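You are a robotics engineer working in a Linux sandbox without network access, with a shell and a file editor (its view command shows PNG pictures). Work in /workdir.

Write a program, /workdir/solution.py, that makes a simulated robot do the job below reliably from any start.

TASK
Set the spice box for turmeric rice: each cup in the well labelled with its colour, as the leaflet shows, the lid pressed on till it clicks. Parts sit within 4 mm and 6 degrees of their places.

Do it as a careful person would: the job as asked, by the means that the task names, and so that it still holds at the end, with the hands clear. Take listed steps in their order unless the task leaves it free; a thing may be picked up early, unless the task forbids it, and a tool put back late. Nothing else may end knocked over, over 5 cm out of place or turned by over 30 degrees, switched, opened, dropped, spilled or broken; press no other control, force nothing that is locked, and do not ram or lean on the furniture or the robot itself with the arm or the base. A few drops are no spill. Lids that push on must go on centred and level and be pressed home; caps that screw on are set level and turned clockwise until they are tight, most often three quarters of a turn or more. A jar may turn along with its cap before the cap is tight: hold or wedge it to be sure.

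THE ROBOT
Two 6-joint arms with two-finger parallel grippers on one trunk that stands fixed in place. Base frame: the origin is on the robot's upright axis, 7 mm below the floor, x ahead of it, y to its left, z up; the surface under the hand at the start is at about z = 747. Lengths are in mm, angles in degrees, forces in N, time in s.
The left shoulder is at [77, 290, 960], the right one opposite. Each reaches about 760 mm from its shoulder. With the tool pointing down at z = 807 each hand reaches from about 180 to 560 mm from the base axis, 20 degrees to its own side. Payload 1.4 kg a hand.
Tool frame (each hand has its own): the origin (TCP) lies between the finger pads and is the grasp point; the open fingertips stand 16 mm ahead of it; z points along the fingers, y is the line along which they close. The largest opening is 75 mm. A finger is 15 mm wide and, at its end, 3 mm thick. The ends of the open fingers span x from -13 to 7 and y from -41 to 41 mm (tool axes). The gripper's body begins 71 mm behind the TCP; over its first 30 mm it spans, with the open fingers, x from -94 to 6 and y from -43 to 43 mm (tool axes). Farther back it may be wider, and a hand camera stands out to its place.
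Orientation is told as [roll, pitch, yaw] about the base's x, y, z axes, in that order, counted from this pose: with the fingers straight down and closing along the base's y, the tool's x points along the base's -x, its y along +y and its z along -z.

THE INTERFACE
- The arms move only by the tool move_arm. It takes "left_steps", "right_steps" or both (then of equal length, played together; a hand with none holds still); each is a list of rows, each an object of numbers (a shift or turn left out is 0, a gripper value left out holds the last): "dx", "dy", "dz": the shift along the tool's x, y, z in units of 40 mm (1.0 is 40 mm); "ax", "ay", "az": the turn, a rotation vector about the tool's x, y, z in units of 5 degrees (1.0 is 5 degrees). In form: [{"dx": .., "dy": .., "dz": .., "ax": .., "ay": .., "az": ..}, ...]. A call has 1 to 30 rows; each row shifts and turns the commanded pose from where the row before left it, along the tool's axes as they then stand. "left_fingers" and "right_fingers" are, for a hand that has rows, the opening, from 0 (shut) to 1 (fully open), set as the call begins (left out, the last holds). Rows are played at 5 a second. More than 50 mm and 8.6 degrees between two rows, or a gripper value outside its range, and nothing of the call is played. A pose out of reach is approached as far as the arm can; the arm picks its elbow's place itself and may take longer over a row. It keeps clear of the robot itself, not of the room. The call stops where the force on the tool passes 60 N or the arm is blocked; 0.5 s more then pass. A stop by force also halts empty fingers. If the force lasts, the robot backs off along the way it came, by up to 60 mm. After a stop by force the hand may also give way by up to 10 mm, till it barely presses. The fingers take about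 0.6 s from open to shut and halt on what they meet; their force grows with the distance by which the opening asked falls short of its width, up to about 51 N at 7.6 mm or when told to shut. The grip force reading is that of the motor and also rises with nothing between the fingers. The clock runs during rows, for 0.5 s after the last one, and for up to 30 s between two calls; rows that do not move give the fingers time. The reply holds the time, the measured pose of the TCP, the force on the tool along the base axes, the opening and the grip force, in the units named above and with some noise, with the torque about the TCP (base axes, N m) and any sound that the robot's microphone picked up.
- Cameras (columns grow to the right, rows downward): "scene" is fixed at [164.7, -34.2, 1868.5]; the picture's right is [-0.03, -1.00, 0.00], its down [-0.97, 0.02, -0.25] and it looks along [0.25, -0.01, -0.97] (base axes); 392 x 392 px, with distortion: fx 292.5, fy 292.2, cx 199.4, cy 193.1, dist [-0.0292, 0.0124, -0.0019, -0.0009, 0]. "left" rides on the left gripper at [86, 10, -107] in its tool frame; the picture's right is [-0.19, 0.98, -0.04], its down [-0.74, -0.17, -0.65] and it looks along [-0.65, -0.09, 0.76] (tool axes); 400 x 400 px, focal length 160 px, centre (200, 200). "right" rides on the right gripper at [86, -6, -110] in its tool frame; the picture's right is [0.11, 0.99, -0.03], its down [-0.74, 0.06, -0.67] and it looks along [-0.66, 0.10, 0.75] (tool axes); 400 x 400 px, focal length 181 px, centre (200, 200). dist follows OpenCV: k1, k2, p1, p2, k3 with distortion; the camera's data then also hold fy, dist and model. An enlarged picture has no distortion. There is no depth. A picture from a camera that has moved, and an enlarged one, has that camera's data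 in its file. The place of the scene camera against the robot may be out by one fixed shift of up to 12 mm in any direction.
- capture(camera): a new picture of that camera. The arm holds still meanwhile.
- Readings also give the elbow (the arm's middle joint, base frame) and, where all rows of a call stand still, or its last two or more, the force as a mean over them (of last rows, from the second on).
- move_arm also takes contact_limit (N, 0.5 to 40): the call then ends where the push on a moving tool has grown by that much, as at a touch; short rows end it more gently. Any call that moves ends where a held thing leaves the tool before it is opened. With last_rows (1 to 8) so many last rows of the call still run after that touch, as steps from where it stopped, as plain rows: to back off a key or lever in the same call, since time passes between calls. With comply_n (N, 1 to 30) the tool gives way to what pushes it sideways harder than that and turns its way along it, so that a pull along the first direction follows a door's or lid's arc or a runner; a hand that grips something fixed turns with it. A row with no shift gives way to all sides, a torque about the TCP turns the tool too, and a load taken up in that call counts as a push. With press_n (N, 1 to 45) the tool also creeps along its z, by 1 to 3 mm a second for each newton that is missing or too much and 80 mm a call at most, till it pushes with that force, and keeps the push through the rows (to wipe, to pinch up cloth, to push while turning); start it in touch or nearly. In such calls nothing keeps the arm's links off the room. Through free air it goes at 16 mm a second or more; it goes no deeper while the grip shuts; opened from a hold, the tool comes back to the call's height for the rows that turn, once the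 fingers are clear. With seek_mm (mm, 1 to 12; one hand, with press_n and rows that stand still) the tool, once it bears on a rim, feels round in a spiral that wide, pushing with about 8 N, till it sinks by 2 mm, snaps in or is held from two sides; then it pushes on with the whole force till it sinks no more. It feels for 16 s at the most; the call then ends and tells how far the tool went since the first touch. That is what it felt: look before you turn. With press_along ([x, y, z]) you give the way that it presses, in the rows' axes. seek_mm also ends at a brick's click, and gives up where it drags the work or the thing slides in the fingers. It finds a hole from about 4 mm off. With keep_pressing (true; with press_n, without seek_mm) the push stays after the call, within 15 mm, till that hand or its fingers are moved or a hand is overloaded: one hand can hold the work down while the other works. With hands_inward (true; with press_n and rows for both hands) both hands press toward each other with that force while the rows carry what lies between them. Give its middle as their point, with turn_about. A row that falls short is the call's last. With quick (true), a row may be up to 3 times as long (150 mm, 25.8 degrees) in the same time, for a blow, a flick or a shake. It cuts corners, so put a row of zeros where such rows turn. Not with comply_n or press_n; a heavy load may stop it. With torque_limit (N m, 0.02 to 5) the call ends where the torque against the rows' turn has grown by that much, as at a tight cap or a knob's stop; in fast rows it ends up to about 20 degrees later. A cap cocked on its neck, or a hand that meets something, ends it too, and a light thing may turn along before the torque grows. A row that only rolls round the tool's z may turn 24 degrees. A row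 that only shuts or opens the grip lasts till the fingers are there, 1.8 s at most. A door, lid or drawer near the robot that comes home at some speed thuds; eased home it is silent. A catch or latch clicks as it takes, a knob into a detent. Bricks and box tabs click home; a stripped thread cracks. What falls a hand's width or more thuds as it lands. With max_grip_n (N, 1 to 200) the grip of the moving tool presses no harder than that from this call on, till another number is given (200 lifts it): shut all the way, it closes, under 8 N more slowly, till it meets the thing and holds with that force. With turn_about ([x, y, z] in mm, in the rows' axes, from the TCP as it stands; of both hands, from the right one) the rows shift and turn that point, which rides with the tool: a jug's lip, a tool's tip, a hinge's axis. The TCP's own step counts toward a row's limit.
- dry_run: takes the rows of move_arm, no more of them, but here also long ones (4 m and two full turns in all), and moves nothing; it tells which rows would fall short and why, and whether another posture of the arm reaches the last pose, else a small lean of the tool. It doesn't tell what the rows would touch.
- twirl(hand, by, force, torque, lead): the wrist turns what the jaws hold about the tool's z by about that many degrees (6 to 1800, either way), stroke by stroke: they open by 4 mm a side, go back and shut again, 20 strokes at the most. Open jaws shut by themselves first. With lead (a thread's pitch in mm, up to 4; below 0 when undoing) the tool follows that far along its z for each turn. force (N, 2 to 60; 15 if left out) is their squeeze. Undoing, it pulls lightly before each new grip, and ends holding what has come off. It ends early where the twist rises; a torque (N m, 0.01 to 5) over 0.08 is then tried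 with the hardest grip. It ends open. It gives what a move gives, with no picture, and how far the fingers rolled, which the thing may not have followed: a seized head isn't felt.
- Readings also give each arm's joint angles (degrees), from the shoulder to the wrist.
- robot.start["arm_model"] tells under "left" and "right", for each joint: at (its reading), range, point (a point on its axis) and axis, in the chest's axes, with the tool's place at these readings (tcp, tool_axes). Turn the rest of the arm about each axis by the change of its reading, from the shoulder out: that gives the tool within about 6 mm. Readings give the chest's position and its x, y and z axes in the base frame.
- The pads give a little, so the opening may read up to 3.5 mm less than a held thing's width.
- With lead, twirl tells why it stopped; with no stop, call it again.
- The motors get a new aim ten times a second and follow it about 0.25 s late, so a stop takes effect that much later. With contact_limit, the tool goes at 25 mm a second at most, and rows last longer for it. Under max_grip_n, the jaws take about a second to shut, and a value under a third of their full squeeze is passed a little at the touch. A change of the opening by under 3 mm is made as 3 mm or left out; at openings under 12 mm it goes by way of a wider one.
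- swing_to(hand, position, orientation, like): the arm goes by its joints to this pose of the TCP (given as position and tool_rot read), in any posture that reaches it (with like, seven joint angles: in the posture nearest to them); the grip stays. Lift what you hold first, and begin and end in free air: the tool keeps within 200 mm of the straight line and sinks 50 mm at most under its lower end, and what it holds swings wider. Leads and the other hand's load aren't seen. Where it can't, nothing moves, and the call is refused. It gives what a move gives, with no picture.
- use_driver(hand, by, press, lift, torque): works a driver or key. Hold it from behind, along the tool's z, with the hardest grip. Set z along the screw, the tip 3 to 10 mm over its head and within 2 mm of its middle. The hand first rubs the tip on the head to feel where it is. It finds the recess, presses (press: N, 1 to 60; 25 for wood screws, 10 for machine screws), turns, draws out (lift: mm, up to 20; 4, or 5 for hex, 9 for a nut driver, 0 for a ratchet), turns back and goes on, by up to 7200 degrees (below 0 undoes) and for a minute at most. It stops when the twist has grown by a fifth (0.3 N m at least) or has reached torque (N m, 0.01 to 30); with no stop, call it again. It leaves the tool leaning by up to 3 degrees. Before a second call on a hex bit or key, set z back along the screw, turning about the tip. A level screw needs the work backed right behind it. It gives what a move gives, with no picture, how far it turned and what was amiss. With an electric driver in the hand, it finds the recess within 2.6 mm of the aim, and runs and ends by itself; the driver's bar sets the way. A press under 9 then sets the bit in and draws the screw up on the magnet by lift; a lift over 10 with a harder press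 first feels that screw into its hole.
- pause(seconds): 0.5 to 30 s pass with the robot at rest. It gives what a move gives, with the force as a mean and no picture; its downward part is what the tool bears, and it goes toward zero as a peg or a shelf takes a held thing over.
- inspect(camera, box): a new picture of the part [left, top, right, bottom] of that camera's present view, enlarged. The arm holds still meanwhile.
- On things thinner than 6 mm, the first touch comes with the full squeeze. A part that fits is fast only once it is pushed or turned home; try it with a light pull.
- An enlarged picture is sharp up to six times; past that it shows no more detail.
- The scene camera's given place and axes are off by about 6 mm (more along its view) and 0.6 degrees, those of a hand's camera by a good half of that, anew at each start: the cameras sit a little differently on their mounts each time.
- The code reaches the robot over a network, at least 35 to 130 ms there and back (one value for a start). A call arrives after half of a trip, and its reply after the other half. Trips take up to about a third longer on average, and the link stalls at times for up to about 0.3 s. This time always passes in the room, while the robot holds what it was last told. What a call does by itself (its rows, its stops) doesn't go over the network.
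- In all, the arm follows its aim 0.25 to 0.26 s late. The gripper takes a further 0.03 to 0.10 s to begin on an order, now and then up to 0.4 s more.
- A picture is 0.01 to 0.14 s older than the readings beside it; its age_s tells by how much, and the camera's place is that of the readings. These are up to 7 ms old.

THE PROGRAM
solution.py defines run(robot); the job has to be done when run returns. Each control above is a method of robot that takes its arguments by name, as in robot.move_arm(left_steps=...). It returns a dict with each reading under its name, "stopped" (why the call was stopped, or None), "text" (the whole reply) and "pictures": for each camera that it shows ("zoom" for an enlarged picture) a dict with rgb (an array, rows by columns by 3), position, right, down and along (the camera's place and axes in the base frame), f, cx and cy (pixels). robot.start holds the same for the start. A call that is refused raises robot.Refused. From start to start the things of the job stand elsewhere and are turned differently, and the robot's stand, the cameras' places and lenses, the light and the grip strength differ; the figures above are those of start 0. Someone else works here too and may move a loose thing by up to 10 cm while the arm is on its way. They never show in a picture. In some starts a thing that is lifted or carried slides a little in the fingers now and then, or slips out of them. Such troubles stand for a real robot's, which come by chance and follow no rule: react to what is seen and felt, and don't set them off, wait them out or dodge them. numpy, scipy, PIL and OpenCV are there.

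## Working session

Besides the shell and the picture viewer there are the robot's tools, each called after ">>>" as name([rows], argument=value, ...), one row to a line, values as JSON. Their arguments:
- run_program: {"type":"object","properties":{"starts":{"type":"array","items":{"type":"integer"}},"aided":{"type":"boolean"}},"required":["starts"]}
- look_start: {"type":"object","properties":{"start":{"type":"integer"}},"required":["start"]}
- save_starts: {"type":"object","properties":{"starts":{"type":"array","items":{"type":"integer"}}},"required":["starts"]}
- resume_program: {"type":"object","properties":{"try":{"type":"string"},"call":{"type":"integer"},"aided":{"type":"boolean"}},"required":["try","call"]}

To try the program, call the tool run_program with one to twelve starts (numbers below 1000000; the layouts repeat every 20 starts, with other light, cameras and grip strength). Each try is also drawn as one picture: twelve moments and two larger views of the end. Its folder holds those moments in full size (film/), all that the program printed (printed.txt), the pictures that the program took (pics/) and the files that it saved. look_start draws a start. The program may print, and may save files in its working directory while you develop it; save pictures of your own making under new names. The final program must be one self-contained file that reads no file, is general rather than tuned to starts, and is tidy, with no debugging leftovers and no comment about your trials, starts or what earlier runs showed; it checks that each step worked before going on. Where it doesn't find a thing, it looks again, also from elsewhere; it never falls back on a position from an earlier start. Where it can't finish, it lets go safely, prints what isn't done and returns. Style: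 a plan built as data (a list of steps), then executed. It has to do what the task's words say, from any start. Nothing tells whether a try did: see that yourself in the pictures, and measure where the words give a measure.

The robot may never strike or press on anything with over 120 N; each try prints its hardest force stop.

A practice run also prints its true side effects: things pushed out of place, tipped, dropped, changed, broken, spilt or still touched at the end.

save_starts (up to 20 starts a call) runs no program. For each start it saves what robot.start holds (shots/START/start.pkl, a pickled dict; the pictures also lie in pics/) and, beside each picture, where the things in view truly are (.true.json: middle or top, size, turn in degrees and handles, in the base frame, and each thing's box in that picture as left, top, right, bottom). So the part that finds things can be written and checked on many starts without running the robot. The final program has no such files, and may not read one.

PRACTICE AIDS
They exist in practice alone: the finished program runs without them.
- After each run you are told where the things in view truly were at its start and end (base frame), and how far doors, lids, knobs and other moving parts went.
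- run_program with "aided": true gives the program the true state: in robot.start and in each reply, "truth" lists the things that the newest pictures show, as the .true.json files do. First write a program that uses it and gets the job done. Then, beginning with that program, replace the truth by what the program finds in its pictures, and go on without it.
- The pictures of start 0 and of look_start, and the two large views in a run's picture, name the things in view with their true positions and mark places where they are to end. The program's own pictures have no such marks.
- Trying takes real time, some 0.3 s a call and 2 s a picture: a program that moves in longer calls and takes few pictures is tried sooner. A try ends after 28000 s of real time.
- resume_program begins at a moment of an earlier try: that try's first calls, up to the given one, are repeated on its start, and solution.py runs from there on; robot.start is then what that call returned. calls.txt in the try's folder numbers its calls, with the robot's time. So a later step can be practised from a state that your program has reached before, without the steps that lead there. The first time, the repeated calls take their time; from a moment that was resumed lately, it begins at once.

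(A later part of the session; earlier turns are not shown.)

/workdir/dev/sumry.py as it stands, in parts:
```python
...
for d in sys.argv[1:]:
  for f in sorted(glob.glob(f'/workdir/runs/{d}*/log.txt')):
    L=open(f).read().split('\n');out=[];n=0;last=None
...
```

>>> run_program(starts=[200,201,202,203,204,205,206,207,208,209,210,211])

```text
start 200: the program ran to its end; ended at 816 s after 754 calls; force stops 0; side effects: none; picture: runs/022_start200/film.png
truly, at the start (base frame, mm): spice box middle [470.0, 100.0, 774.0], turned 162.0 degrees; turmeric cup middle [536.0, -291.0, 770.0], turned -16.0 degrees; mustard seed cup middle [372.0, -305.0, 770.0], turned -117.0 degrees; urad dal cup middle [399.0, -150.0, 770.0], turned 58.0 degrees; chilli powder cup middle [552.0, -134.0, 770.0], turned -146.0 degrees; curry leaf cup middle [465.0, -303.0, 770.0], turned 169.0 degrees; peanut cup middle [408.0, -223.0, 770.0], turned 163.0 degrees; cumin cup middle [478.0, -238.0, 770.0], turned 161.0 degrees; spice box lid middle [512.0, 390.0, 771.0], turned 80.0 degrees; napkin middle [453.0, -525.0, 770.0], its own corners [[456.0, -507.0, 748.0], [431.0, -623.0, 755.0], [466.0, -644.0, 748.0], [543.0, -418.0, 748.0]], 30% lying open; spice cup tray middle [474.0, -224.0, 753.0], turned -97.0 degrees
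truly, at the end (base frame, mm): spice box middle [470.0, 100.0, 774.0], turned 162.0 degrees; turmeric cup middle [469.0, 101.0, 778.0], turned 54.0 degrees; mustard seed cup middle [448.0, 35.0, 778.0], turned -52.0 degrees; urad dal cup middle [517.0, 50.0, 778.0], turned 73.0 degrees; chilli powder cup middle [538.0, 115.0, 778.0], turned -49.0 degrees; curry leaf cup middle [491.0, 165.0, 778.0], turned 126.0 degrees; peanut cup middle [425.0, 151.0, 778.0], turned -143.0 degrees; cumin cup middle [402.0, 85.0, 778.0], turned 160.0 degrees; spice box lid middle [470.0, 100.0, 819.0], turned 42.0 degrees; napkin middle [453.0, -525.0, 770.0], its own corners [[456.0, -507.0, 748.0], [431.0, -623.0, 755.0], [466.0, -644.0, 748.0], [543.0, -418.0, 748.0]], 30% lying open; spice cup tray middle [474.0, -224.0, 753.0], turned -97.0 degrees
put the turmeric cup in its well: the cup is not where it was
put the chilli powder cup in its well: the left arm was stopped: stopped in row 6 (left hand): the held thing left the tool; the commanded pose is now the measured one
The spice box is set and its lid has clicked.

start 201: the program ran to its end; ended at 544 s after 555 calls; force stops 0; side effects: none; picture: runs/022_start201/film.png
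truly, at the start (base frame, mm): spice box middle [456.0, 39.0, 773.0], turned 97.0 degrees; turmeric cup middle [593.0, -215.0, 769.0], turned 9.0 degrees; mustard seed cup middle [483.0, -258.0, 769.0], turned -135.0 degrees; urad dal cup middle [416.0, -177.0, 769.0], turned -173.0 degrees; chilli powder cup middle [395.0, -336.0, 769.0], turned -45.0 degrees; curry leaf cup middle [465.0, -353.0, 769.0], turned 166.0 degrees; peanut cup middle [415.0, -241.0, 769.0], turned 45.0 degrees; cumin cup middle [576.0, -341.0, 769.0], turned 159.0 degrees; spice box lid middle [560.0, 361.0, 769.0], turned -109.0 degrees; spice cup tray middle [494.0, -265.0, 752.0], turned -100.0 degrees; napkin middle [433.0, -545.0, 769.0], its own corners [[436.0, -526.0, 747.0], [409.0, -642.0, 754.0], [443.0, -663.0, 747.0], [525.0, -439.0, 747.0]], 30% lying open
truly, at the end (base frame, mm): spice box middle [456.0, 39.0, 773.0], turned 97.0 degrees; turmeric cup middle [457.0, 38.0, 777.0], turned 40.0 degrees; mustard seed cup middle [387.0, 29.0, 777.0], turned -142.0 degrees; urad dal cup middle [431.0, -24.0, 777.0], turned -156.0 degrees; chilli powder cup middle [500.0, -16.0, 777.0], turned -65.0 degrees; curry leaf cup middle [525.0, 48.0, 777.0], turned -165.0 degrees; peanut cup middle [482.0, 102.0, 777.0], turned 80.0 degrees; cumin cup middle [414.0, 94.0, 777.0], turned -94.0 degrees; spice box lid middle [456.0, 39.0, 818.0], turned -149.0 degrees; napkin middle [433.0, -545.0, 769.0], its own corners [[436.0, -526.0, 747.0], [409.0, -642.0, 754.0], [443.0, -663.0, 747.0], [525.0, -439.0, 747.0]], 30% lying open; spice cup tray middle [494.0, -265.0, 752.0], turned -100.0 degrees
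The spice box is set and its lid has clicked.

start 202: the program ran to its end; ended at 814 s after 749 calls; force stops 0; side effects: none; picture: runs/022_start202/film.png
truly, at the start (base frame, mm): spice box middle [435.0, 93.0, 761.0], turned -62.0 degrees; turmeric cup middle [646.0, -194.0, 756.0], turned -19.0 degrees; mustard seed cup middle [476.0, -271.0, 756.0], turned 10.0 degrees; urad dal cup middle [537.0, -192.0, 756.0], turned 111.0 degrees; chilli powder cup middle [455.0, -209.0, 756.0], turned 156.0 degrees; curry leaf cup middle [573.0, -252.0, 756.0], turned -37.0 degrees; peanut cup middle [423.0, -130.0, 756.0], turned 93.0 degrees; cumin cup middle [575.0, -61.0, 756.0], turned -117.0 degrees; spice box lid middle [488.0, 387.0, 757.0], turned 97.0 degrees; spice cup tray middle [539.0, -163.0, 739.0], turned -70.0 degrees; napkin middle [537.0, -447.0, 757.0], its own corners [[536.0, -428.0, 734.0], [534.0, -547.0, 742.0], [572.0, -560.0, 734.0], [603.0, -324.0, 734.0]], 30% lying open
truly, at the end (base frame, mm): spice box middle [435.0, 93.0, 761.0], turned -62.0 degrees; turmeric cup middle [435.0, 92.0, 765.0], turned 17.0 degrees; mustard seed cup middle [498.0, 126.0, 765.0], turned 165.0 degrees; urad dal cup middle [437.0, 163.0, 765.0], turned 137.0 degrees; chilli powder cup middle [376.0, 129.0, 765.0], turned -152.0 degrees; curry leaf cup middle [373.0, 59.0, 765.0], turned -5.0 degrees; peanut cup middle [434.0, 24.0, 765.0], turned 138.0 degrees; cumin cup middle [496.0, 57.0, 765.0], turned -73.0 degrees; spice box lid middle [435.0, 93.0, 806.0], turned 53.0 degrees; napkin middle [537.0, -447.0, 757.0], its own corners [[536.0, -428.0, 734.0], [534.0, -547.0, 742.0], [572.0, -560.0, 734.0], [603.0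, -324.0, 734.0]], 30% lying open; spice cup tray middle [539.0, -163.0, 739.0], turned -70.0 degrees
put the cumin cup in its well: the left arm was stopped: stopped in row 6 (left hand): the held thing left the tool; the commanded pose is now the measured one
press the lid on till it clicks: the left arm was stopped: stopped in row 6 (left hand): the held thing left the tool; the commanded pose is now the measured one
The spice box is set and its lid has clicked.

start 203: the program ran to its end; ended at 855 s after 775 calls; force stops 0; side effects: none; picture: runs/022_start203/film.png
truly, at the start (base frame, mm): spice box middle [470.0, 71.0, 762.0], turned -51.0 degrees; turmeric cup middle [580.0, -331.0, 758.0], turned -173.0 degrees; mustard seed cup middle [505.0, -219.0, 758.0], turned -24.0 degrees; urad dal cup middle [439.0, -225.0, 758.0], turned -94.0 degrees; chilli powder cup middle [440.0, -306.0, 758.0], turned 11.0 degrees; curry leaf cup middle [469.0, -145.0, 758.0], turned 53.0 degrees; peanut cup middle [599.0, -174.0, 758.0], turned 144.0 degrees; cumin cup middle [507.0, -293.0, 758.0], turned 84.0 degrees; spice box lid middle [569.0, 380.0, 758.0], turned -102.0 degrees; napkin middle [490.0, -523.0, 759.0], its own corners [[492.0, -504.0, 736.0], [472.0, -622.0, 744.0], [507.0, -641.0, 736.0], [574.0, -412.0, 736.0]], 30% lying open; spice cup tray middle [528.0, -230.0, 742.0], turned -101.0 degrees
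truly, at the end (base frame, mm): spice box middle [470.0, 71.0, 762.0], turned -51.0 degrees; turmeric cup middle [471.0, 72.0, 766.0], turned -129.0 degrees; mustard seed cup middle [522.0, 114.0, 766.0], turned 81.0 degrees; urad dal cup middle [459.0, 137.0, 766.0], turned -85.0 degrees; chilli powder cup middle [408.0, 95.0, 766.0], turned 1.0 degrees; curry leaf cup middle [419.0, 31.0, 766.0], turned 75.0 degrees; peanut cup middle [480.0, 5.0, 766.0], turned -128.0 degrees; cumin cup middle [534.0, 47.0, 766.0], turned 165.0 degrees; spice box lid middle [470.0, 71.0, 805.0], turned -143.0 degrees; napkin middle [490.0, -523.0, 759.0], its own corners [[492.0, -504.0, 736.0], [472.0, -622.0, 744.0], [507.0, -641.0, 736.0], [574.0, -412.0, 736.0]], 30% lying open; spice cup tray middle [528.0, -230.0, 742.0], turned -101.0 degrees
put the turmeric cup in its well: the right arm was stopped: stopped in row 5 (right hand): the held thing left the tool; the commanded pose is now the measured one
put the cumin cup in its well: the cup is not where it was
put the cumin cup in its well: the left arm was stopped: stopped in row 6 (left hand): the held thing left the tool; the commanded pose is now the measured one
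The spice box is set and its lid has clicked.

start 204: the program ran to its end; ended at 728 s after 706 calls; force stops 0; side effects: none; picture: runs/022_start204/film.png
truly, at the start (base frame, mm): spice box middle [416.0, 198.0, 768.0], turned 143.0 degrees; turmeric cup middle [552.0, -116.0, 764.0], turned -22.0 degrees; mustard seed cup middle [474.0, -2.0, 764.0], turned 53.0 degrees; urad dal cup middle [640.0, -185.0, 764.0], turned -136.0 degrees; chilli powder cup middle [614.0, 17.0, 764.0], turned 8.0 degrees; curry leaf cup middle [488.0, -168.0, 764.0], turned -126.0 degrees; peanut cup middle [490.0, -93.0, 764.0], turned -89.0 degrees; cumin cup middle [553.0, -183.0, 764.0], turned -5.0 degrees; spice box lid middle [382.0, 533.0, 765.0], turned -54.0 degrees; napkin middle [631.0, -369.0, 766.0], its own corners [[628.0, -351.0, 744.0], [644.0, -469.0, 752.0], [683.0, -476.0, 744.0], [678.0, -238.0, 744.0]], 30% lying open
truly, at the end (base frame, mm): spice box middle [416.0, 198.0, 768.0], turned 143.0 degrees; turmeric cup middle [416.0, 199.0, 772.0], turned 32.0 degrees; mustard seed cup middle [378.0, 148.0, 772.0], turned 67.0 degrees; urad dal cup middle [440.0, 140.0, 772.0], turned -127.0 degrees; chilli powder cup middle [478.0, 191.0, 772.0], turned 6.0 degrees; curry leaf cup middle [455.0, 247.0, 772.0], turned 7.0 degrees; peanut cup middle [391.0, 255.0, 772.0], turned -114.0 degrees; cumin cup middle [355.0, 204.0, 772.0], turned 68.0 degrees; spice box lid middle [416.0, 198.0, 808.0], turned -107.0 degrees; napkin middle [631.0, -369.0, 766.0], its own corners [[628.0, -351.0, 744.0], [644.0, -469.0, 752.0], [683.0, -476.0, 744.0], [678.0, -238.0, 744.0]], 30% lying open
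The spice box is set and its lid has clicked.

start 205: the program ran to its end; ended at 543 s after 544 calls; force stops 0; side effects: none; picture: runs/022_start205/film.png
truly, at the start (base frame, mm): spice box middle [466.0, 33.0, 758.0], turned -38.0 degrees; turmeric cup middle [513.0, -267.0, 754.0], turned 57.0 degrees; mustard seed cup middle [511.0, -349.0, 754.0], turned 67.0 degrees; urad dal cup middle [421.0, -277.0, 754.0], turned -39.0 degrees; chilli powder cup middle [412.0, -196.0, 754.0], turned -21.0 degrees; curry leaf cup middle [570.0, -381.0, 754.0], turned 126.0 degrees; peanut cup middle [565.0, -189.0, 754.0], turned 33.0 degrees; cumin cup middle [396.0, -341.0, 754.0], turned 115.0 degrees; spice box lid middle [561.0, 341.0, 755.0], turned 62.0 degrees; napkin middle [424.0, -537.0, 756.0], its own corners [[428.0, -518.0, 734.0], [395.0, -633.0, 742.0], [428.0, -655.0, 734.0], [520.0, -436.0, 734.0]], 30% lying open; spice cup tray middle [498.0, -273.0, 739.0], turned -94.0 degrees
truly, at the end (base frame, mm): spice box middle [466.0, 33.0, 758.0], turned -38.0 degrees; turmeric cup middle [466.0, 33.0, 762.0], turned 92.0 degrees; mustard seed cup middle [504.0, 83.0, 762.0], turned 103.0 degrees; urad dal cup middle [442.0, 92.0, 762.0], turned 27.0 degrees; chilli powder cup middle [404.0, 42.0, 762.0], turned -29.0 degrees; curry leaf cup middle [427.0, -16.0, 762.0], turned -174.0 degrees; peanut cup middle [489.0, -25.0, 762.0], turned 117.0 degrees; cumin cup middle [528.0, 24.0, 762.0], turned 146.0 degrees; spice box lid middle [466.0, 33.0, 799.0], turned 22.0 degrees; napkin middle [424.0, -537.0, 756.0], its own corners [[428.0, -518.0, 734.0], [395.0, -633.0, 742.0], [428.0, -655.0, 734.0], [520.0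, -436.0, 734.0]], 30% lying open; spice cup tray middle [498.0, -273.0, 739.0], turned -94.0 degrees
The spice box is set and its lid has clicked.

start 206: the program ran to its end; ended at 892 s after 785 calls; force stops 0; side effects: none; picture: runs/022_start206/film.png
truly, at the start (base frame, mm): spice box middle [537.0, 84.0, 775.0], turned 176.0 degrees; turmeric cup middle [513.0, -320.0, 771.0], turned 119.0 degrees; mustard seed cup middle [606.0, -305.0, 771.0], turned 21.0 degrees; urad dal cup middle [454.0, -262.0, 771.0], turned 31.0 degrees; chilli powder cup middle [600.0, -178.0, 771.0], turned 126.0 degrees; curry leaf cup middle [435.0, -331.0, 771.0], turned 50.0 degrees; peanut cup middle [540.0, -239.0, 771.0], turned -124.0 degrees; cumin cup middle [457.0, -174.0, 771.0], turned 16.0 degrees; spice box lid middle [478.0, 439.0, 771.0], turned -106.0 degrees; napkin middle [551.0, -511.0, 772.0], its own corners [[551.0, -492.0, 750.0], [547.0, -611.0, 757.0], [585.0, -625.0, 750.0], [620.0, -390.0, 750.0]], 30% lying open; spice cup tray middle [528.0, -239.0, 755.0], turned -90.0 degrees
truly, at the end (base frame, mm): spice box middle [537.0, 84.0, 775.0], turned 176.0 degrees; turmeric cup middle [536.0, 85.0, 779.0], turned -141.0 degrees; mustard seed cup middle [533.0, 19.0, 779.0], turned 48.0 degrees; urad dal cup middle [593.0, 48.0, 779.0], turned 84.0 degrees; chilli powder cup middle [597.0, 114.0, 779.0], turned -151.0 degrees; curry leaf cup middle [540.0, 150.0, 779.0], turned 71.0 degrees; peanut cup middle [482.0, 121.0, 779.0], turned -56.0 degrees; cumin cup middle [479.0, 56.0, 779.0], turned 26.0 degrees; spice box lid middle [537.0, 84.0, 817.0], turned -147.0 degrees; napkin middle [551.0, -511.0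, 772.0], its own corners [[551.0, -492.0, 750.0], [547.0, -611.0, 757.0], [585.0, -625.0, 750.0], [620.0, -390.0, 750.0]], 30% lying open; spice cup tray middle [528.0, -239.0, 755.0], turned -90.0 degrees
put the turmeric cup in its well: the cup is not where it was
The spice box is set and its lid has clicked.

start 207: the program ran to its end; ended at 733 s after 666 calls; force stops 0; side effects: none; picture: runs/022_start207/film.png
truly, at the start (base frame, mm): spice box middle [498.0, 128.0, 764.0], turned -9.0 degrees; turmeric cup middle [405.0, -242.0, 761.0], turned 101.0 degrees; mustard seed cup middle [568.0, -289.0, 761.0], turned -87.0 degrees; urad dal cup middle [432.0, -112.0, 761.0], turned 78.0 degrees; chilli powder cup middle [572.0, -135.0, 761.0], turned -57.0 degrees; curry leaf cup middle [412.0, -174.0, 761.0], turned 120.0 degrees; peanut cup middle [469.0, -258.0, 761.0], turned -133.0 degrees; cumin cup middle [520.0, -177.0, 761.0], turned 169.0 degrees; spice box lid middle [674.0, 389.0, 761.0], turned -90.0 degrees; napkin middle [497.0, -500.0, 763.0], its own corners [[499.0, -481.0, 740.0], [479.0, -598.0, 748.0], [515.0, -617.0, 740.0], [582.0, -389.0, 740.0]], 30% lying open; spice cup tray middle [507.0, -183.0, 746.0], turned -100.0 degrees
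truly, at the end (base frame, mm): spice box middle [498.0, 128.0, 764.0], turned -9.0 degrees; turmeric cup middle [499.0, 129.0, 768.0], turned -180.0 degrees; mustard seed cup middle [507.0, 187.0, 768.0], turned -69.0 degrees; urad dal cup middle [449.0, 166.0, 768.0], turned 98.0 degrees; chilli powder cup middle [442.0, 106.0, 768.0], turned -53.0 degrees; curry leaf cup middle [490.0, 66.0, 768.0], turned 80.0 degrees; peanut cup middle [547.0, 89.0, 768.0], turned -80.0 degrees; cumin cup middle [556.0, 150.0, 768.0], turned -84.0 degrees; spice box lid middle [498.0, 128.0, 803.0], turned -120.0 degrees; napkin middle [497.0, -500.0, 763.0], its own corners [[499.0, -481.0, 740.0], [479.0, -598.0, 748.0], [515.0, -617.0, 740.0], [582.0, -389.0, 740.0]], 30% lying open; spice cup tray middle [507.0, -183.0, 746.0], turned -100.0 degrees
The spice box is set and its lid has clicked.

start 208: the program ran to its end; ended at 960 s after 842 calls; force stops 0; side effects: none; picture: runs/022_start208/film.png
truly, at the start (base frame, mm): spice box middle [625.0, 33.0, 766.0], turned -119.0 degrees; turmeric cup middle [467.0, -231.0, 763.0], turned -133.0 degrees; mustard seed cup middle [419.0, -293.0, 763.0], turned 154.0 degrees; urad dal cup middle [661.0, -235.0, 763.0], turned -2.0 degrees; chilli powder cup middle [571.0, -347.0, 763.0], turned 2.0 degrees; curry leaf cup middle [502.0, -335.0, 763.0], turned 152.0 degrees; peanut cup middle [516.0, -166.0, 763.0], turned -30.0 degrees; cumin cup middle [551.0, -243.0, 763.0], turned -45.0 degrees; spice box lid middle [598.0, 344.0, 763.0], turned 39.0 degrees; napkin middle [456.0, -531.0, 763.0], its own corners [[462.0, -513.0, 741.0], [421.0, -625.0, 749.0], [453.0, -650.0, 741.0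], [559.0, -437.0, 741.0]], 30% lying open
truly, at the end (base frame, mm): spice box middle [560.0, 60.0, 766.0], turned -120.0 degrees; turmeric cup middle [560.0, 59.0, 770.0], turned -81.0 degrees; mustard seed cup middle [617.0, 27.0, 770.0], turned -116.0 degrees; urad dal cup middle [617.0, 93.0, 770.0], turned 94.0 degrees; chilli powder cup middle [561.0, 125.0, 770.0], turned 26.0 degrees; curry leaf cup middle [503.0, 93.0, 770.0], turned -134.0 degrees; peanut cup middle [503.0, 28.0, 770.0], turned -15.0 degrees; cumin cup middle [559.0, -5.0, 770.0], turned -11.0 degrees; spice box lid middle [560.0, 60.0, 808.0], turned 8.0 degrees; napkin middle [456.0, -531.0, 763.0], its own corners [[462.0, -513.0, 741.0], [421.0, -625.0, 749.0], [453.0, -650.0, 741.0], [559.0, -437.0, 741.0]], 30% lying open; spice cup tray middle [550.0, -260.0, 747.0], turned -117.0 degrees
The spice box is set and its lid has clicked.

start 209: the program ran to its end; ended at 834 s after 729 calls; force stops 0; side effects: none; picture: runs/022_start209/film.png
truly, at the start (base frame, mm): spice box middle [514.0, 54.0, 773.0], turned -109.0 degrees; turmeric cup middle [542.0, -288.0, 769.0], turned 85.0 degrees; mustard seed cup middle [473.0, -307.0, 769.0], turned 117.0 degrees; urad dal cup middle [463.0, -205.0, 769.0], turned -20.0 degrees; chilli powder cup middle [475.0, -390.0, 769.0], turned -177.0 degrees; curry leaf cup middle [640.0, -192.0, 769.0], turned -24.0 degrees; peanut cup middle [577.0, -360.0, 769.0], turned -15.0 degrees; cumin cup middle [651.0, -357.0, 769.0], turned -76.0 degrees; spice box lid middle [595.0, 390.0, 770.0], turned -26.0 degrees; napkin middle [514.0, -554.0, 771.0], its own corners [[518.0, -536.0, 748.0], [492.0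, -652.0, 756.0], [527.0, -672.0, 748.0], [604.0, -447.0, 748.0]], 30% lying open
truly, at the end (base frame, mm): spice box middle [514.0, 54.0, 773.0], turned -109.0 degrees; turmeric cup middle [514.0, 55.0, 777.0], turned 119.0 degrees; mustard seed cup middle [576.0, 32.0, 777.0], turned -175.0 degrees; urad dal cup middle [563.0, 97.0, 777.0], turned 101.0 degrees; chilli powder cup middle [501.0, 117.0, 777.0], turned -125.0 degrees; curry leaf cup middle [452.0, 76.0, 777.0], turned 49.0 degrees; peanut cup middle [464.0, 12.0, 777.0], turned 29.0 degrees; cumin cup middle [527.0, -9.0, 777.0], turned -22.0 degrees; spice box lid middle [514.0, 54.0, 815.0], turned -66.0 degrees; napkin middle [514.0, -554.0, 771.0], its own corners [[518.0, -536.0, 748.0], [492.0, -652.0, 756.0], [527.0, -672.0, 748.0], [604.0, -447.0, 748.0]], 30% lying open; spice cup tray middle [561.0, -291.0, 753.0], turned -90.0 degrees
The spice box is set and its lid has clicked.

start 210: the program ran to its end; ended at 659 s after 624 calls; force stops 0; side effects: none; picture: runs/022_start210/film.png
truly, at the start (base frame, mm): spice box middle [542.0, -22.0, 755.0], turned -91.0 degrees; turmeric cup middle [415.0, -224.0, 751.0], turned 125.0 degrees; mustard seed cup middle [544.0, -326.0, 751.0], turned 34.0 degrees; urad dal cup middle [438.0, -163.0, 751.0], turned 153.0 degrees; chilli powder cup middle [389.0, -310.0, 751.0], turned 160.0 degrees; curry leaf cup middle [453.0, -340.0, 751.0], turned 152.0 degrees; peanut cup middle [494.0, -267.0, 751.0], turned -180.0 degrees; cumin cup middle [569.0, -175.0, 751.0], turned -154.0 degrees; spice box lid middle [576.0, 233.0, 752.0], turned -31.0 degrees; spice cup tray middle [483.0, -259.0, 736.0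], turned -100.0 degrees; napkin middle [391.0, -568.0, 753.0], its own corners [[396.0, -550.0, 731.0], [360.0, -663.0, 738.0], [393.0, -687.0, 731.0], [489.0, -469.0, 731.0]], 30% lying open
truly, at the end (base frame, mm): spice box middle [541.0, -22.0, 755.0], turned -91.0 degrees; turmeric cup middle [540.0, -22.0, 759.0], turned 133.0 degrees; mustard seed cup middle [605.0, -23.0, 759.0], turned 64.0 degrees; urad dal cup middle [573.0, 31.0, 759.0], turned 176.0 degrees; chilli powder cup middle [510.0, 33.0, 759.0], turned -149.0 degrees; curry leaf cup middle [478.0, -22.0, 759.0], turned 158.0 degrees; peanut cup middle [509.0, -76.0, 759.0], turned -138.0 degrees; cumin cup middle [572.0, -78.0, 759.0], turned 160.0 degrees; spice box lid middle [541.0, -22.0, 796.0], turned -57.0 degrees; napkin middle [391.0, -568.0, 753.0], its own corners [[396.0, -550.0, 731.0], [360.0, -663.0, 738.0], [393.0, -687.0, 731.0], [489.0, -469.0, 731.0]], 30% lying open; spice cup tray middle [483.0, -259.0, 736.0], turned -100.0 degrees
put the chilli powder cup in its well: the cup is not where it was
The spice box is set and its lid has clicked.

start 211: the program ran to its end; ended at 840 s after 786 calls; force stops 0; side effects: none; picture: runs/022_start211/film.png
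truly, at the start (base frame, mm): spice box middle [445.0, 179.0, 775.0], turned 151.0 degrees; turmeric cup middle [566.0, -96.0, 771.0], turned 157.0 degrees; mustard seed cup middle [486.0, -13.0, 771.0], turned 69.0 degrees; urad dal cup middle [620.0, -32.0, 771.0], turned 70.0 degrees; chilli powder cup middle [581.0, -199.0, 771.0], turned 1.0 degrees; curry leaf cup middle [662.0, -158.0, 771.0], turned 3.0 degrees; peanut cup middle [483.0, -210.0, 771.0], turned 117.0 degrees; cumin cup middle [495.0, -134.0, 771.0], turned 140.0 degrees; spice box lid middle [414.0, 534.0, 771.0], turned 96.0 degrees; napkin middle [606.0, -373.0, 773.0], its own corners [[603.0, -354.0, 750.0], [619.0, -473.0, 758.0], [659.0, -479.0, 750.0], [653.0, -242.0, 750.0]], 30% lying open
truly, at the end (base frame, mm): spice box middle [445.0, 179.0, 775.0], turned 151.0 degrees; turmeric cup middle [444.0, 179.0, 779.0], turned -141.0 degrees; mustard seed cup middle [415.0, 125.0, 779.0], turned 90.0 degrees; urad dal cup middle [478.0, 124.0, 779.0], turned 77.0 degrees; chilli powder cup middle [509.0, 180.0, 779.0], turned 66.0 degrees; curry leaf cup middle [475.0, 235.0, 779.0], turned 150.0 degrees; peanut cup middle [414.0, 234.0, 779.0], turned 162.0 degrees; cumin cup middle [381.0, 179.0, 779.0], turned -154.0 degrees; spice box lid middle [445.0, 179.0, 815.0], turned 44.0 degrees; napkin middle [606.0, -373.0, 773.0], its own corners [[603.0, -354.0, 750.0], [619.0, -473.0, 758.0], [659.0, -479.0, 750.0], [653.0, -242.0, 750.0]], 30% lying open
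put the chilli powder cup in its well: the cup is not where it was
The spice box is set and its lid has clicked.
```

```bash
cd /workdir && ls runs | tail -14 && ls runs/022_start200 && cat runs/022_start200/printed.txt | cut -c1-200 && sed -i 's/if .calibrate. in l: out.append(.cal .+. .\.join(re.search(r.dia (\\S+) \\(true \\\[?(\\S+?)\[,)\].\*misfit (\\S+).,l).groups()))/&/' dev/sumry.py && python3 dev/sumry.py 022
```

```text
021_start105
021_start109
022_start200
022_start201
022_start202
022_start203
022_start204
022_start205
022_start206
022_start207
022_start208
022_start209
022_start210
022_start211
calls.txt
film
film.png
log.txt
pics
printed.txt
solution.py
views.pkl
put the turmeric cup in its well: the cup is not where it was
put the chilli powder cup in its well: the left arm was stopped: stopped in row 6 (left hand): the held thing left the tool; the commanded pose is now the measured one
The spice box is set and its lid has clicked.
022_start200 cal 221.6 None 1.65 lead 0.38 lead 0.45 R17/12 !![65]see_cup the cup is not where it was cup sup 0.19/185 at [ 553.5 -284. 744.1] lean 4.1 lead 0.44 R17/15 down L17/12 in8; L17/24 in6; R17/15 in10; R17/12 down L17/12 in9; R17/15 down L17/15 {[432]  stopped in row 6 (left hand): the held thing left the tool; the commanded pose is n} !![432]settle the left arm was stopped: stopped in row 6 (left hand): the held thing left the too lead 0.45 L17/18 in7; R17/18 in10; R17/12 down L17/12 in9; L23/12 in5; push30 [754] END real 1163 s
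022_start201 cal 220.2 None 0.89 lead 0.36 lead 0.56 R17/18 in11; R17/12 in7; R17/12 in5; R17/30 in7; R17/24 in6; R17/24 in7; R17/30 in9; L23/15 in6; push30 [555] END real 862 s
022_start202 cal 225.4 None 1.44 lead 0.35 lead 0.53 R17/30 in9; R17/12 down L17/12 in8; R17/12 down L17/15 in8; R17/15 in10; R17/12 down L17/12 in10; R17/24 down L17/12 {[507]  stopped in row 6 (left hand): the held thing left the tool; the commanded pose is n} !![507]settle the left arm was stopped: stopped in row 6 (left hand): the held thing left the too lead 0.42 L17/9 in7; R17/12 in6; L23/12 {[670]  stopped in row 6 (left hand): the held thing left the tool; the commanded pose is n} !![670]settle the left arm was stopped: stopped in row 6 (left hand): the held thing left the too L23/12 in8; push30 [749] END real 1118 s
022_start203 cal 215.1 None 1.18 lead 0.35 lead 0.51 R17/21 {[68]  stopped in row 5 (right hand): the held thing left the tool; the commanded pose is n} !![68]settle the right arm was stopped: stopped in row 5 (right hand): the held thing left the t lead 0.53 R17/24 in6; R17/12 down L17/12 in6; R17/12 down L17/12 in9; R17/12 in8; R17/18 in12; R17/12 !![470]see_cup the cup is not where it was cup sup 0.23/186 at [ 516.7 -276.5 746.4] lean 2.5 lead 0.52 R17/15 down L17/18 {[537]  stopped in row 6 (left hand): the held thing left the tool; the commanded pose is n} !![537]settle the left arm was stopped: stopped in row 6 (left hand): the held thing left the too lead 0.32 L17/15 in12; R17/21 in7; L23/12 in4; push30 [775] END real 1184 s
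022_start204 cal 201.1 None 1.08 lead 0.44 lead 0.60 R17/12 down L17/12 in7; R17/27 down L17/15 in6; R17/21 in10; R17/12 down L17/15 in9; L17/36 in6; p7 R17/12 down L17/12 in11; L17/27 in7; L23/12 in11; push24 [706] END real 1081 s
022_start205 cal 207.3 None 1.20 lead 0.32 lead 0.46 R17/18 in12; R17/24 in8; R17/30 in6; R17/15 in6; R17/12 in6; R17/27 in7; R17/15 in7; L23/12 in5; push30 [544] END real 831 s
022_start206 cal 210.4 None 1.09 lead 0.35 lead 0.39 R17/12 !![56]see_cup the cup is not where it was cup sup 0.22/185 at [ 521.3 -333.9 756.6] lean 3.4 lead 0.37 R17/9 down L17/18 in9; R17/12 down L17/30 in10; R17/21 down L17/27 in12; R17/12 down L17/18 in9; R17/24 down L17/27 in7; R17/24 in9; R17/12 down L17/12 in7; L23/21 in6; push24 [785] END real 1209 s
022_start207 cal 198.2 None 1.17 lead 0.39 lead 0.55 R17/12 down L17/12 in7; L17/21 in8; R17/12 down L17/12 in10; L17/27 in6; R17/24 in5; R17/12 down L17/12 in6; R17/12 down L17/15 in9; L23/33 in6; push30 [666] END real 1089 s
022_start208 cal 209.1 None 0.89 lead 0.31 lead 0.49 L14/27 SLIDE R17/12 down L17/21 in13; R17/30 down L17/33 in6; R17/12 down L17/36 in8; R17/12 down L17/12 in6; R17/12 down L17/24 down L17/21 in7; R17/12 down L17/30 in10; R17/21 down R17/24 in14; L23/24 in4; push24 [842] END real 1273 s
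022_start209 cal 209.5 None 1.09 lead 0.28 lead 0.56 R17/27 in8; R17/12 down L17/24 in11; R17/12 down L17/27 in8; R17/30 down L17/12 in8; R17/12 down L17/12 in10; R17/30 down L17/24 in7; R17/15 in8; L23/18 in7; push30 [729] END real 1099 s
022_start210 cal 203.6 None 1.07 lead 0.28 lead 0.44 R17/21 in6; R17/33 in7; R17/33 in6; R17/12 in10; R17/12 !![299]see_cup the cup is not where it was cup sup 0.15/185 at [ 373.4 -307.4 744.9] lean 4.7 lead 0.46 R17/15 down L17/15 in6; R17/30 in11; R17/12 in5; L23/30 in9; push30 [624] END real 979 s
022_start211 cal 207.3 None 1.26 lead 0.39 lead 0.60 R17/18 down L17/12 in8; R17/33 down L17/15 in8; R17/21 in14; R17/33 down L17/18 in8; R17/15 !![411]see_cup the cup is not where it was cup sup 0.29/186 at [ 570.5 -218.1 765.3] lean 1.1 lead 0.59 R17/24 down L17/12 in10; R17/12 down L17/12 in7; R17/12 down L17/12 in6; L23/12 in6; push30 [786] END real 1194 s
```

View /workdir/runs/022_start203/film.png

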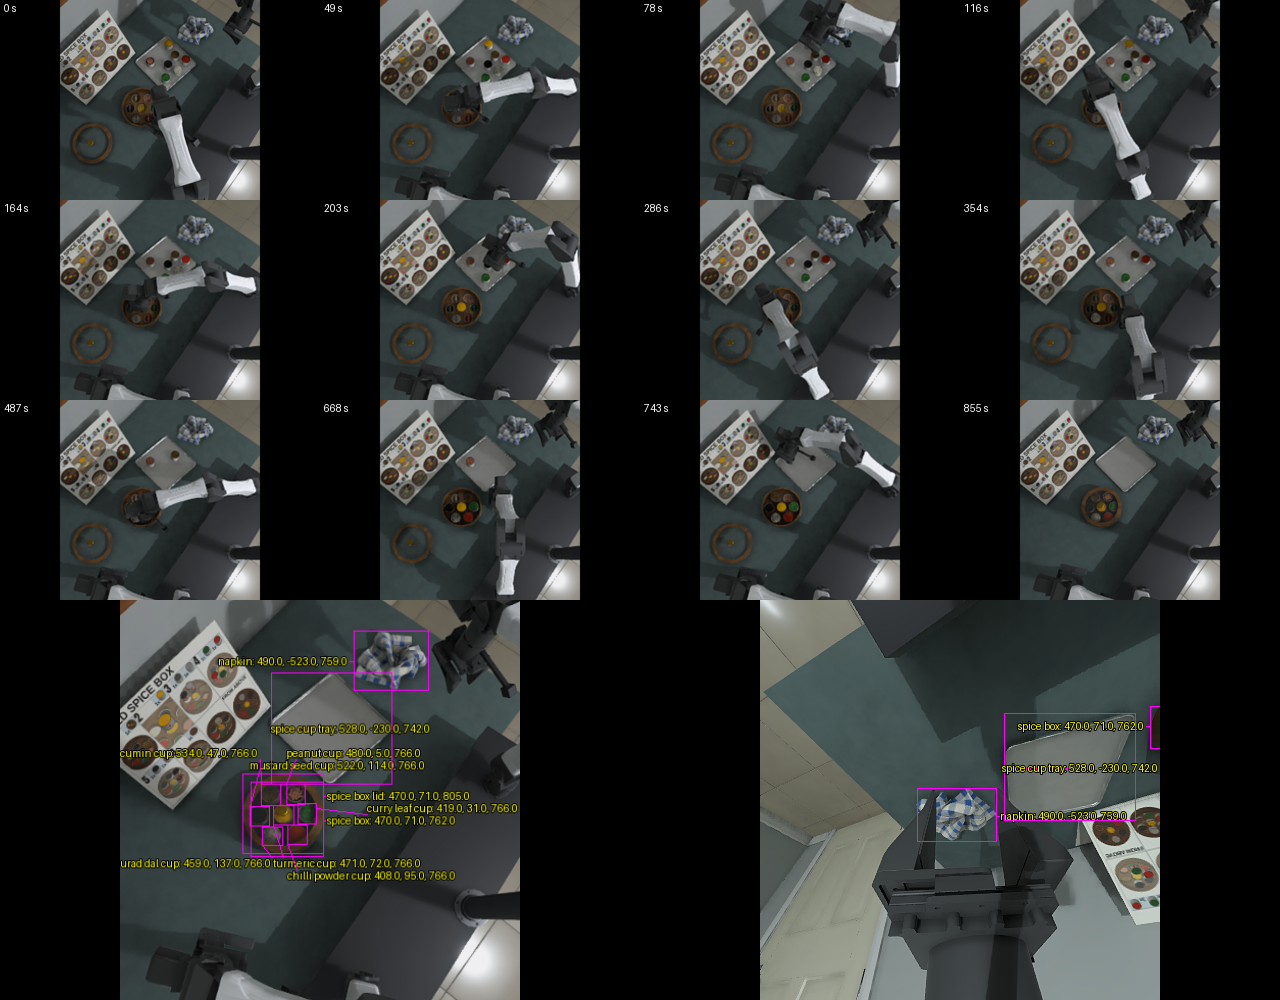

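```bash
cd /workdir && cat > dev/chk.py <<'EOF'
# reads "box x y z turn | turmeric | mustard | urad | chilli | curry | peanut | cumin | lid" rows from stdin
import sys, numpy as np
for line in sys.stdin:
    if not line.strip(): continue
    v = np.array(line.split(), float); n, box, turn = v[0], v[1:4], v[4]; P = v[5:].reshape(8, 3) - box
    ring = P[1:7]; r = np.linalg.norm(ring[:, :2], axis=1).mean()
    a = np.radians(turn + 90 + 60 * np.arange(6))
    err = np.linalg.norm(ring[:, :2] - r * np.c_[np.cos(a), np.sin(a)], axis=1)
    print(int(n), 'pitch %.1f' % r, 'worst cup %.1f' % max(err.max(), np.hypot(*P[0, :2])), 'cup z', sorted(set(P[:7, 2])), 'lid xy %.1f z %.0f (z/pitch %.3f)' % (np.hypot(*P[7, :2]), P[7, 2], P[7, 2] / r))
EOF
python3 dev/chk.py <<'EOF'
200 470 100 774 162 469 101 778 448 35 778 517 50 778 538 115 778 491 165 778 425 151 778 402 85 778 470 100 819
201 456 39 773 97 457 38 777 387 29 777 431 -24 777 500 -16 777 525 48 777 482 102 777 414 94 777 456 39 818
202 435 93 761 -62 435 92 765 498 126 765 437 163 765 376 129 765 373 59 765 434 24 765 496 57 765 435 93 806
203 470 71 762 -51 471 72 766 522 114 766 459 137 766 408 95 766 419 31 766 480 5 766 534 47 766 470 71 805
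204 416 198 768 143 416 199 772 378 148 772 440 140 772 478 191 772 455 247 772 391 255 772 355 204 772 416 198 808
205 466 33 758 -38 466 33 762 504 83 762 442 92 762 404 42 762 427 -16 762 489 -25 762 528 24 762 466 33 799
206 537 84 775 176 536 85 779 533 19 779 593 48 779 597 114 779 540 150 779 482 121 779 479 56 779 537 84 817
207 498 128 764 -9 499 129 768 507 187 768 449 166 768 442 106 768 490 66 768 547 89 768 556 150 768 498 128 803
208 560 60 766 -120 560 59 770 617 27 770 617 93 770 561 125 770 503 93 770 503 28 770 559 -5 770 560 60 808
209 514 54 773 -109 514 55 777 576 32 777 563 97 777 501 117 777 452 76 777 464 12 777 527 -9 777 514 54 815
210 541 -22 755 -91 540 -22 759 605 -23 759 573 31 759 510 33 759 478 -22 759 509 -76 759 572 -78 759 541 -22 796
211 445 179 775 151 444 179 779 415 125 779 478 124 779 509 180 779 475 235 779 414 234 779 381 179 779 445 179 815
EOF
for f in runs/0*/log.txt; do grep -H -A1 "held thing left" $f | grep '!!' | head -20 | awk '{print $1,$3}' | sort -u -t']' -k1,1 | sed 's#runs/##; s#/log.txt##'; done | tr '\n' ';' | cut -c1-2500; echo; ls runs | wc -l; grep -l "The spice box is set" runs/*/printed.txt | wc -l; grep -l "Not done" runs/*/printed.txt
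```

```text
200 pitch 68.8 worst cup 1.5 cup z [np.float64(4.0)] lid xy 0.0 z 45 (z/pitch 0.654)
201 pitch 69.1 worst cup 2.4 cup z [np.float64(4.0)] lid xy 0.0 z 45 (z/pitch 0.651)
202 pitch 70.1 worst cup 1.9 cup z [np.float64(4.0)] lid xy 0.0 z 45 (z/pitch 0.642)
203 pitch 66.8 worst cup 2.2 cup z [np.float64(4.0)] lid xy 0.0 z 43 (z/pitch 0.644)
204 pitch 62.4 worst cup 1.8 cup z [np.float64(4.0)] lid xy 0.0 z 40 (z/pitch 0.641)
205 pitch 62.8 worst cup 0.9 cup z [np.float64(4.0)] lid xy 0.0 z 41 (z/pitch 0.653)
206 pitch 65.9 worst cup 1.6 cup z [np.float64(4.0)] lid xy 0.0 z 42 (z/pitch 0.637)
207 pitch 61.5 worst cup 2.0 cup z [np.float64(4.0)] lid xy 0.0 z 39 (z/pitch 0.634)
208 pitch 65.5 worst cup 1.1 cup z [np.float64(4.0)] lid xy 0.0 z 42 (z/pitch 0.641)
209 pitch 65.1 worst cup 1.1 cup z [np.float64(4.0)] lid xy 0.0 z 42 (z/pitch 0.645)
210 pitch 63.1 worst cup 1.2 cup z [np.float64(4.0)] lid xy 0.0 z 41 (z/pitch 0.649)
211 pitch 63.4 worst cup 1.8 cup z [np.float64(4.0)] lid xy 0.0 z 40 (z/pitch 0.631)
014_start11:[266] settle;014_start11:[468] settle;014_start13:[91] settle;014_start8:[1383] settle;018_start8:[723] fit_lid;019_start100:[475] seat_cup;019_start105:[282] seat_cup;019_start113:[536] set_down;022_start200:[432] settle;022_start202:[507] settle;022_start202:[670] settle;022_start203:[537] settle;022_start203:[68] settle;

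75
38
runs/012_start5/printed.txt
runs/013_start5/printed.txt
runs/013_start6/printed.txt
runs/014_start11/printed.txt
runs/014_start12/printed.txt
runs/014_start17/printed.txt
runs/014_start8/printed.txt
```

```bash
cd /workdir && for d in runs/020_* runs/021_*; do echo -n "${d#runs/}: "; sed -E 's/^(.{4}).* r ([0-9]+) z ([-0-9.]+) tilt (.*)/\1 r\2 z\3 t\4;/' $d/printed.txt | cut -c1-40 | tr '\n' ' '; echo; done; cat dev/rec.py | head -60
```

```text
020_start102: turm r45 z30.0 t90; urad r30 z26.0 t90; must r59 z41.0 t34; curr r107 z42.0 t71; chil r110 z19.0 t180; cumi r41 z46.0 t0; pean r81 z42.0 t100; 
020_start103: turm r17 z29.0 t90; urad r17 z29.0 t90; must r108 z18.0 t0; curr r44 z44.0 t0; chilli powder the fingers did not get ro cumi r113 z28.0 t45; pean r99 z70.0 t0; 
020_start109: turm r28 z57.0 t0; urad r38 z22.0 t180; must r51 z42.0 t122; curr r50 z44.0 t0; chil r88 z30.0 t0; cumin the cup is not where it was peanut the cup is not where it was 
021_start102: turm r35 z26.0 t90; urad r28 z30.0 t90; must r77 z42.0 t38; curr r120 z19.0 t0; chil r85 z31.0 t180; cumi r67 z40.0 t27; pean r70 z42.0 t95; 
021_start103: turm r26 z29.0 t90; urad r28 z29.0 t90; must r112 z18.0 t0; curr r82 z44.0 t180; chil r57 z40.0 t38; cumi r104 z70.0 t0; pean r48 z44.0 t0; 
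021_start105: turm r40 z20.0 t180; urad r12 z55.0 t0; must r66 z41.0 t0; curr r48 z41.0 t180; chil r55 z38.0 t42; cumi r73 z37.0 t79; peanut the cup is not where it was 
021_start109: turm r28 z28.0 t90; urad r30 z28.0 t90; must r41 z43.0 t0; curr r104 z24.0 t90; chil r90 z41.0 t140; cumi r123 z17.0 t180; pean r65 z29.0 t180; 
import sys,glob,pickle,os
sys.path.insert(0,'/workdir/dev')
from sol import *
import sol
from PIL import Image, ImageDraw
np.set_printoptions(suppress=True,precision=2,linewidth=200)
def load(run):
    d=pickle.load(open(f'/workdir/runs/{run}/views.pkl','rb'))
    fs=sorted((f for f in glob.glob(f'/workdir/runs/{run}/pics/*.png') if not os.path.basename(f).startswith('000_')),key=lambda f:int(os.path.basename(f).split('_')[0]))
    if len(fs)!=len(d['views']): print('pictures',len(fs),'views',len(d['views']),run)
    for v,f in zip(d['views'],fs): v['run']=run; v['file']=f
    return d
def mkview(v):
    f=v['file']
    return View(dict(v['pic'],rgb=np.array(Image.open(f).convert('RGB'))),v['camera'],v['tool'],v['opening'])
def drawing(f):
    o=getattr(sol,f['kind'])
    if f['feet'] is not None: o=partial(o,feet=f['feet'])
    return Drawing(o,f['size'],[Tube(*t) for t in f['cover']])
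def bestfit(v): return max([f for f in v['fits'] if f['kind']==v['fits'][-1]['kind']],key=lambda f:f['support'])
def overlay(view,D=None,pose=None,text='',S=500):
    g=min(3.0,200/np.percentile(view.rgb,98))
    im=Image.fromarray(np.clip(view.rgb*g,0,255).astype(np.uint8)).resize((S,S),Image.BICUBIC);k=S/view.size;dr=ImageDraw.Draw(im)
    if D is not None:
        m=D.matches(pose,view,.35)
        for p,r in zip(view.project(m[:,:3])*k,m):
            ok=abs(r[6])<max(D.spare_pixels*r[8],D.spare_mm*length(r[3:6])) and r[7]>.25
            dr.rectangle([p[0]-.6,p[1]-.6,p[0]+.6,p[1]+.6],fill=(0,255,0) if ok else (255,0,255))
    dr.text((3,3),text,fill=(255,255,0));return im
def sheet(ims,n,out='/tmp/m.png'):
    S=ims[0].size[0];W=Image.new('RGB',(S*min(n,len(ims)),S*((len(ims)+n-1)//n)))
    for i,im in enumerate(ims): W.paste(im,((i%n)*S,(i//n)*S))
    W.save(out)
if __name__=='__main__':
    ims=[];n=int(sys.argv[1]);S=int(sys.argv[2])
    for a in sys.argv[3:]:
        if 'start' in a: V={v['n']:v for v in load(a)['views']};continue
        v=V[int(a)];view=mkview(v)
        if v['fits']:
            f=bestfit(v);ims.append(overlay(view,drawing(f),f['pose'],'%s %s %.2f'%(v['run'],a,f['support']),S))
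        else: ims.append(overlay(view,text=v['run']+' '+a,S=S))
    sheet(ims,n)
```

```bash
cd /workdir/dev && time python3 t15.py 021_start102 021_start103 021_start109 021_start105
```

```text
102 turm tilt 90 got 41 rank 10 sup 0.69/188 [ -5. -52.  -6.] false 0.69 ang 2 hue [0.04 0.01] tex 0.008
102 turm tilt 90 got 42 rank 16 sup 0.71/188 [  4. -52. -14.] false 0.71 ang 1 hue [0.04 0.01] tex 0.008
102 urad tilt 90 got 85 rank 16 sup 0.53/156 [41. 23. 25.] false 0.53 ang 2 hue [0.01 0.04] tex 0.106
102 urad tilt 90 got 44 rank 0 sup 0.57/173 [-45.  71.  11.] false 0.57 ang 5 hue [0.01 0.03] tex 0.201
102 must tilt 38 got 138 rank 14 sup 0.63/123 [-7.  7. -1.] false 0.57 ang -34 hue [ 0.07 -0.  ] tex 0.135
102 must tilt 38 got 140 rank 16 sup 0.62/121 [-7. 11.  4.] false 0.56 ang -36 hue [0.03 0.01] tex 0.120
102 curr tilt 0 got 177 rank 1 sup 0.80/124 [-9.  6. 10.] false 0.00 ang -75 hue [-0.7   0.86] tex 0.050
102 curr tilt 0 got 0 rank 8 sup 0.69/183 [-8.  4.  3.] false 0.00 ang 72 hue [-0.7   0.86] tex 0.046
102 chil tilt 180 got 149 rank 11 sup 0.73/92 [ 4.  4. -5.] false 0.50 ang -77 hue [-0.03 -0.04] tex 0.006
102 chil tilt 180 got 1 rank 18 sup 0.56/136 [-8.  7. -0.] false 0.47 ang 69 hue [-0.02 -0.04] tex 0.007
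102 cumi tilt 27 got 154 rank 14 sup 0.66/102 [-13.  18.  32.] false 0.51 ang -80 hue [0.11 0.1 ] tex 0.032
102 cumi tilt 27 got 27 rank 0 sup 0.63/187 [-6.  6.  2.] false 0.52 ang 38 hue [0.28 0.45] tex 0.078
102 pean tilt 95 got 58 rank 15 sup 0.73/169 [ 13. -43.  -7.] false 0.73 ang 2 hue [-0.27  0.03] tex 0.025
102 pean tilt 95 got 58 rank 5 sup 0.63/165 [ -2. -49.  -2.] false 0.63 ang 0 hue [-0.18  0.05] tex 0.017
103 turm tilt 90 got 157 rank 5 sup 0.54/105 [-27. -55.  -2.] false 0.54 ang -82 hue [0.82 0.01] tex 0.015
103 turm tilt 90 got 165 rank 3 sup 0.60/107 [-28. -56.  14.] false 0.60 ang -82 hue [ 1.24 -0.07] tex 0.019
103 urad tilt 90 got 91 rank 23 sup 0.83/106 [-2.  7. -2.] false 0.54 ang 1 hue [0.03 0.11] tex 0.058
103 urad tilt 90 got 91 rank 1 sup 0.88/105 [-2.  9. -1.] false 0.58 ang -1 hue [0.03 0.07] tex 0.008
103 must tilt 0 got 150 rank 10 sup 0.71/126 [-5.  1.  9.] false 0.00 ang -73 hue [0.18 0.12] tex 0.174
103 must tilt 0 got 177 rank 8 sup 0.74/125 [-12.   5.  10.] false 0.00 ang -75 hue [0.17 0.12] tex 0.149
103 curr tilt 180 got 0 rank 9 sup 0.70/183 [-8.  6. -0.] false 0.00 ang 70 hue [0.02 0.1 ] tex 0.006
103 curr tilt 180 got 174 rank 16 sup 0.69/123 [-9. 10. 11.] false 0.55 ang -74 hue [0.02 0.1 ] tex 0.006
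103 chil tilt 38 got 39 rank 15 sup 0.68/184 [-5.  6.  4.] false 0.50 ang 66 hue [ 1.24 -0.09] tex 0.010
103 chil tilt 38 got 39 rank 17 sup 0.79/185 [-5.  5.  4.] false 0.47 ang 62 hue [ 1.24 -0.09] tex 0.013
103 cumi tilt 0 got 0 rank 13 sup 0.84/144 [-6.  6.  1.] false 0.44 ang 56 hue [0.32 0.45] tex 0.093
103 cumi tilt 0 got 0 rank 4 sup 0.95/186 [-5.  5.  0.] false 0.58 ang 58 hue [0.32 0.44] tex 0.092
103 pean tilt 0 got 0 rank 0 sup 0.65/133 [-8.  8.  3.] false 0.50 ang 58 hue [0.44 0.16] tex 0.102
103 pean tilt 0 got 0 rank 0 sup 0.75/142 [-4.  7.  3.] false 0.51 ang 60 hue [0.44 0.16] tex 0.093
109 turm tilt 90 got 91 rank 5 sup 0.66/188 [ 3. 13. -2.] false 0.65 ang 16 hue [0.38 1.43] tex 0.019
109 turm tilt 90 got 91 rank 3 sup 0.68/188 [ 3. 11. -3.] false 0.63 ang 13 hue [0.38 1.33] tex 0.017
109 urad tilt 90 got 19 rank 8 sup 0.56/135 [-61. -21.  -7.] false 0.56 ang 79 hue [0.32 0.08] tex 0.170
109 urad tilt 90 got 90 rank 0 sup 0.73/188 [ 1. 11. -2.] false 0.60 ang 20 hue [0.14 0.07] tex 0.056
109 must tilt 0 got 0 rank 5 sup 0.86/185 [-5. 10.  2.] false 0.47 ang 68 hue [ 0.22 -0.  ] tex 0.193
109 must tilt 0 got 168 rank 0 sup 0.57/101 [-6. 11. 12.] false 0.50 ang -82 hue [ 0.21 -0.01] tex 0.226
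109 curr tilt 90 got 0 rank 0 sup 0.00/0 [-115. -100.    1.] false 0.00 
109 curr tilt 90 got 91 rank 22 sup 0.91/137 [-10.   5.   2.] false 0.47 ang -8 hue [0.06 0.04] tex 0.061
109 chil tilt 140 got 139 rank 13 sup 0.97/129 [-4. 10.  1.] false 0.33 ang -62 hue [ 0. -0.] tex 0.002
109 chil tilt 140 got 139 rank 12 sup 0.97/125 [-2. 12.  2.] false 0.00 ang -62 hue [0. 0.] tex 0.001
109 cumi tilt 180 got 179 rank 3 sup 0.67/133 [-2.  8.  3.] false 0.57 ang -63 hue [0.15 0.01] tex 0.003
109 cumi tilt 180 got 156 rank 10 sup 0.79/84 [ 3. 12.  1.] false 0.52 ang -84 hue [0.14 0.01] tex 0.004
109 pean tilt 180 got 1 rank 12 sup 0.54/113 [-4. 12.  1.] false 0.45 ang 55 hue [ 0.08 -0.02] tex 0.006
109 pean tilt 180 got 128 rank 11 sup 0.67/105 [ 85. -23.  13.] false 0.67 ang 5 hue [0.2  0.14] tex 0.042
105 turm tilt 180 got 86 rank 4 sup 0.65/138 [-65. -28.  32.] false 0.65 ang -0 hue [-0.01  0.  ] tex 0.123
105 turm tilt 180 got 83 rank 21 sup 0.65/188 [14.  8. 33.] false 0.65 ang 0 hue [0.08 0.  ] tex 0.066
105 urad tilt 0 got 71 rank 5 sup 0.65/188 [-40.  33. -31.] false 0.65 ang 0 hue [ 0.08 -0.  ] tex 0.081
105 urad tilt 0 got 70 rank 1 sup 0.63/184 [-64.  19.  19.] false 0.63 ang 1 hue [ 0.08 -0.  ] tex 0.037
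105 must tilt 0 got 0 rank 17 sup 0.88/184 [-8. 13.  3.] false 0.48 ang 71 hue [ 0.21 -0.  ] tex 0.201
105 must tilt 0 got 0 rank 18 sup 0.95/182 [-8. 12.  3.] false 0.62 ang 74 hue [ 0.21 -0.  ] tex 0.187
105 curr tilt 180 got 0 rank 8 sup 0.79/183 [-5. 11.  2.] false 0.00 ang 71 hue [ 0.06 -0.03] tex 0.003
105 curr tilt 180 got 0 rank 2 sup 0.65/170 [-5. 11.  2.] false 0.56 ang 61 hue [ 0.07 -0.02] tex 0.007
105 chil tilt 42 got 42 rank 12 sup 0.85/164 [-2. 11.  3.] false 0.61 ang 47 hue [ 1.66 -0.2 ] tex 0.028
105 chil tilt 42 got 59 rank 5 sup 0.64/187 [16.  2.  7.] false 0.64 ang 44 hue [ 1.53 -0.18] tex 0.032
105 cumi tilt 79 got 66 rank 2 sup 0.49/105 [-4.  4. 29.] false 0.45 ang 4 hue [0.19 0.03] tex 0.016
105 cumi tilt 79 got 79 rank 17 sup 0.79/119 [-0. 14.  4.] false 0.47 ang -4 hue [0.19 0.  ] tex 0.106
2.6219608783721924
real	2m13.861s
user	2m13.221s
sys	0m0.212s
```

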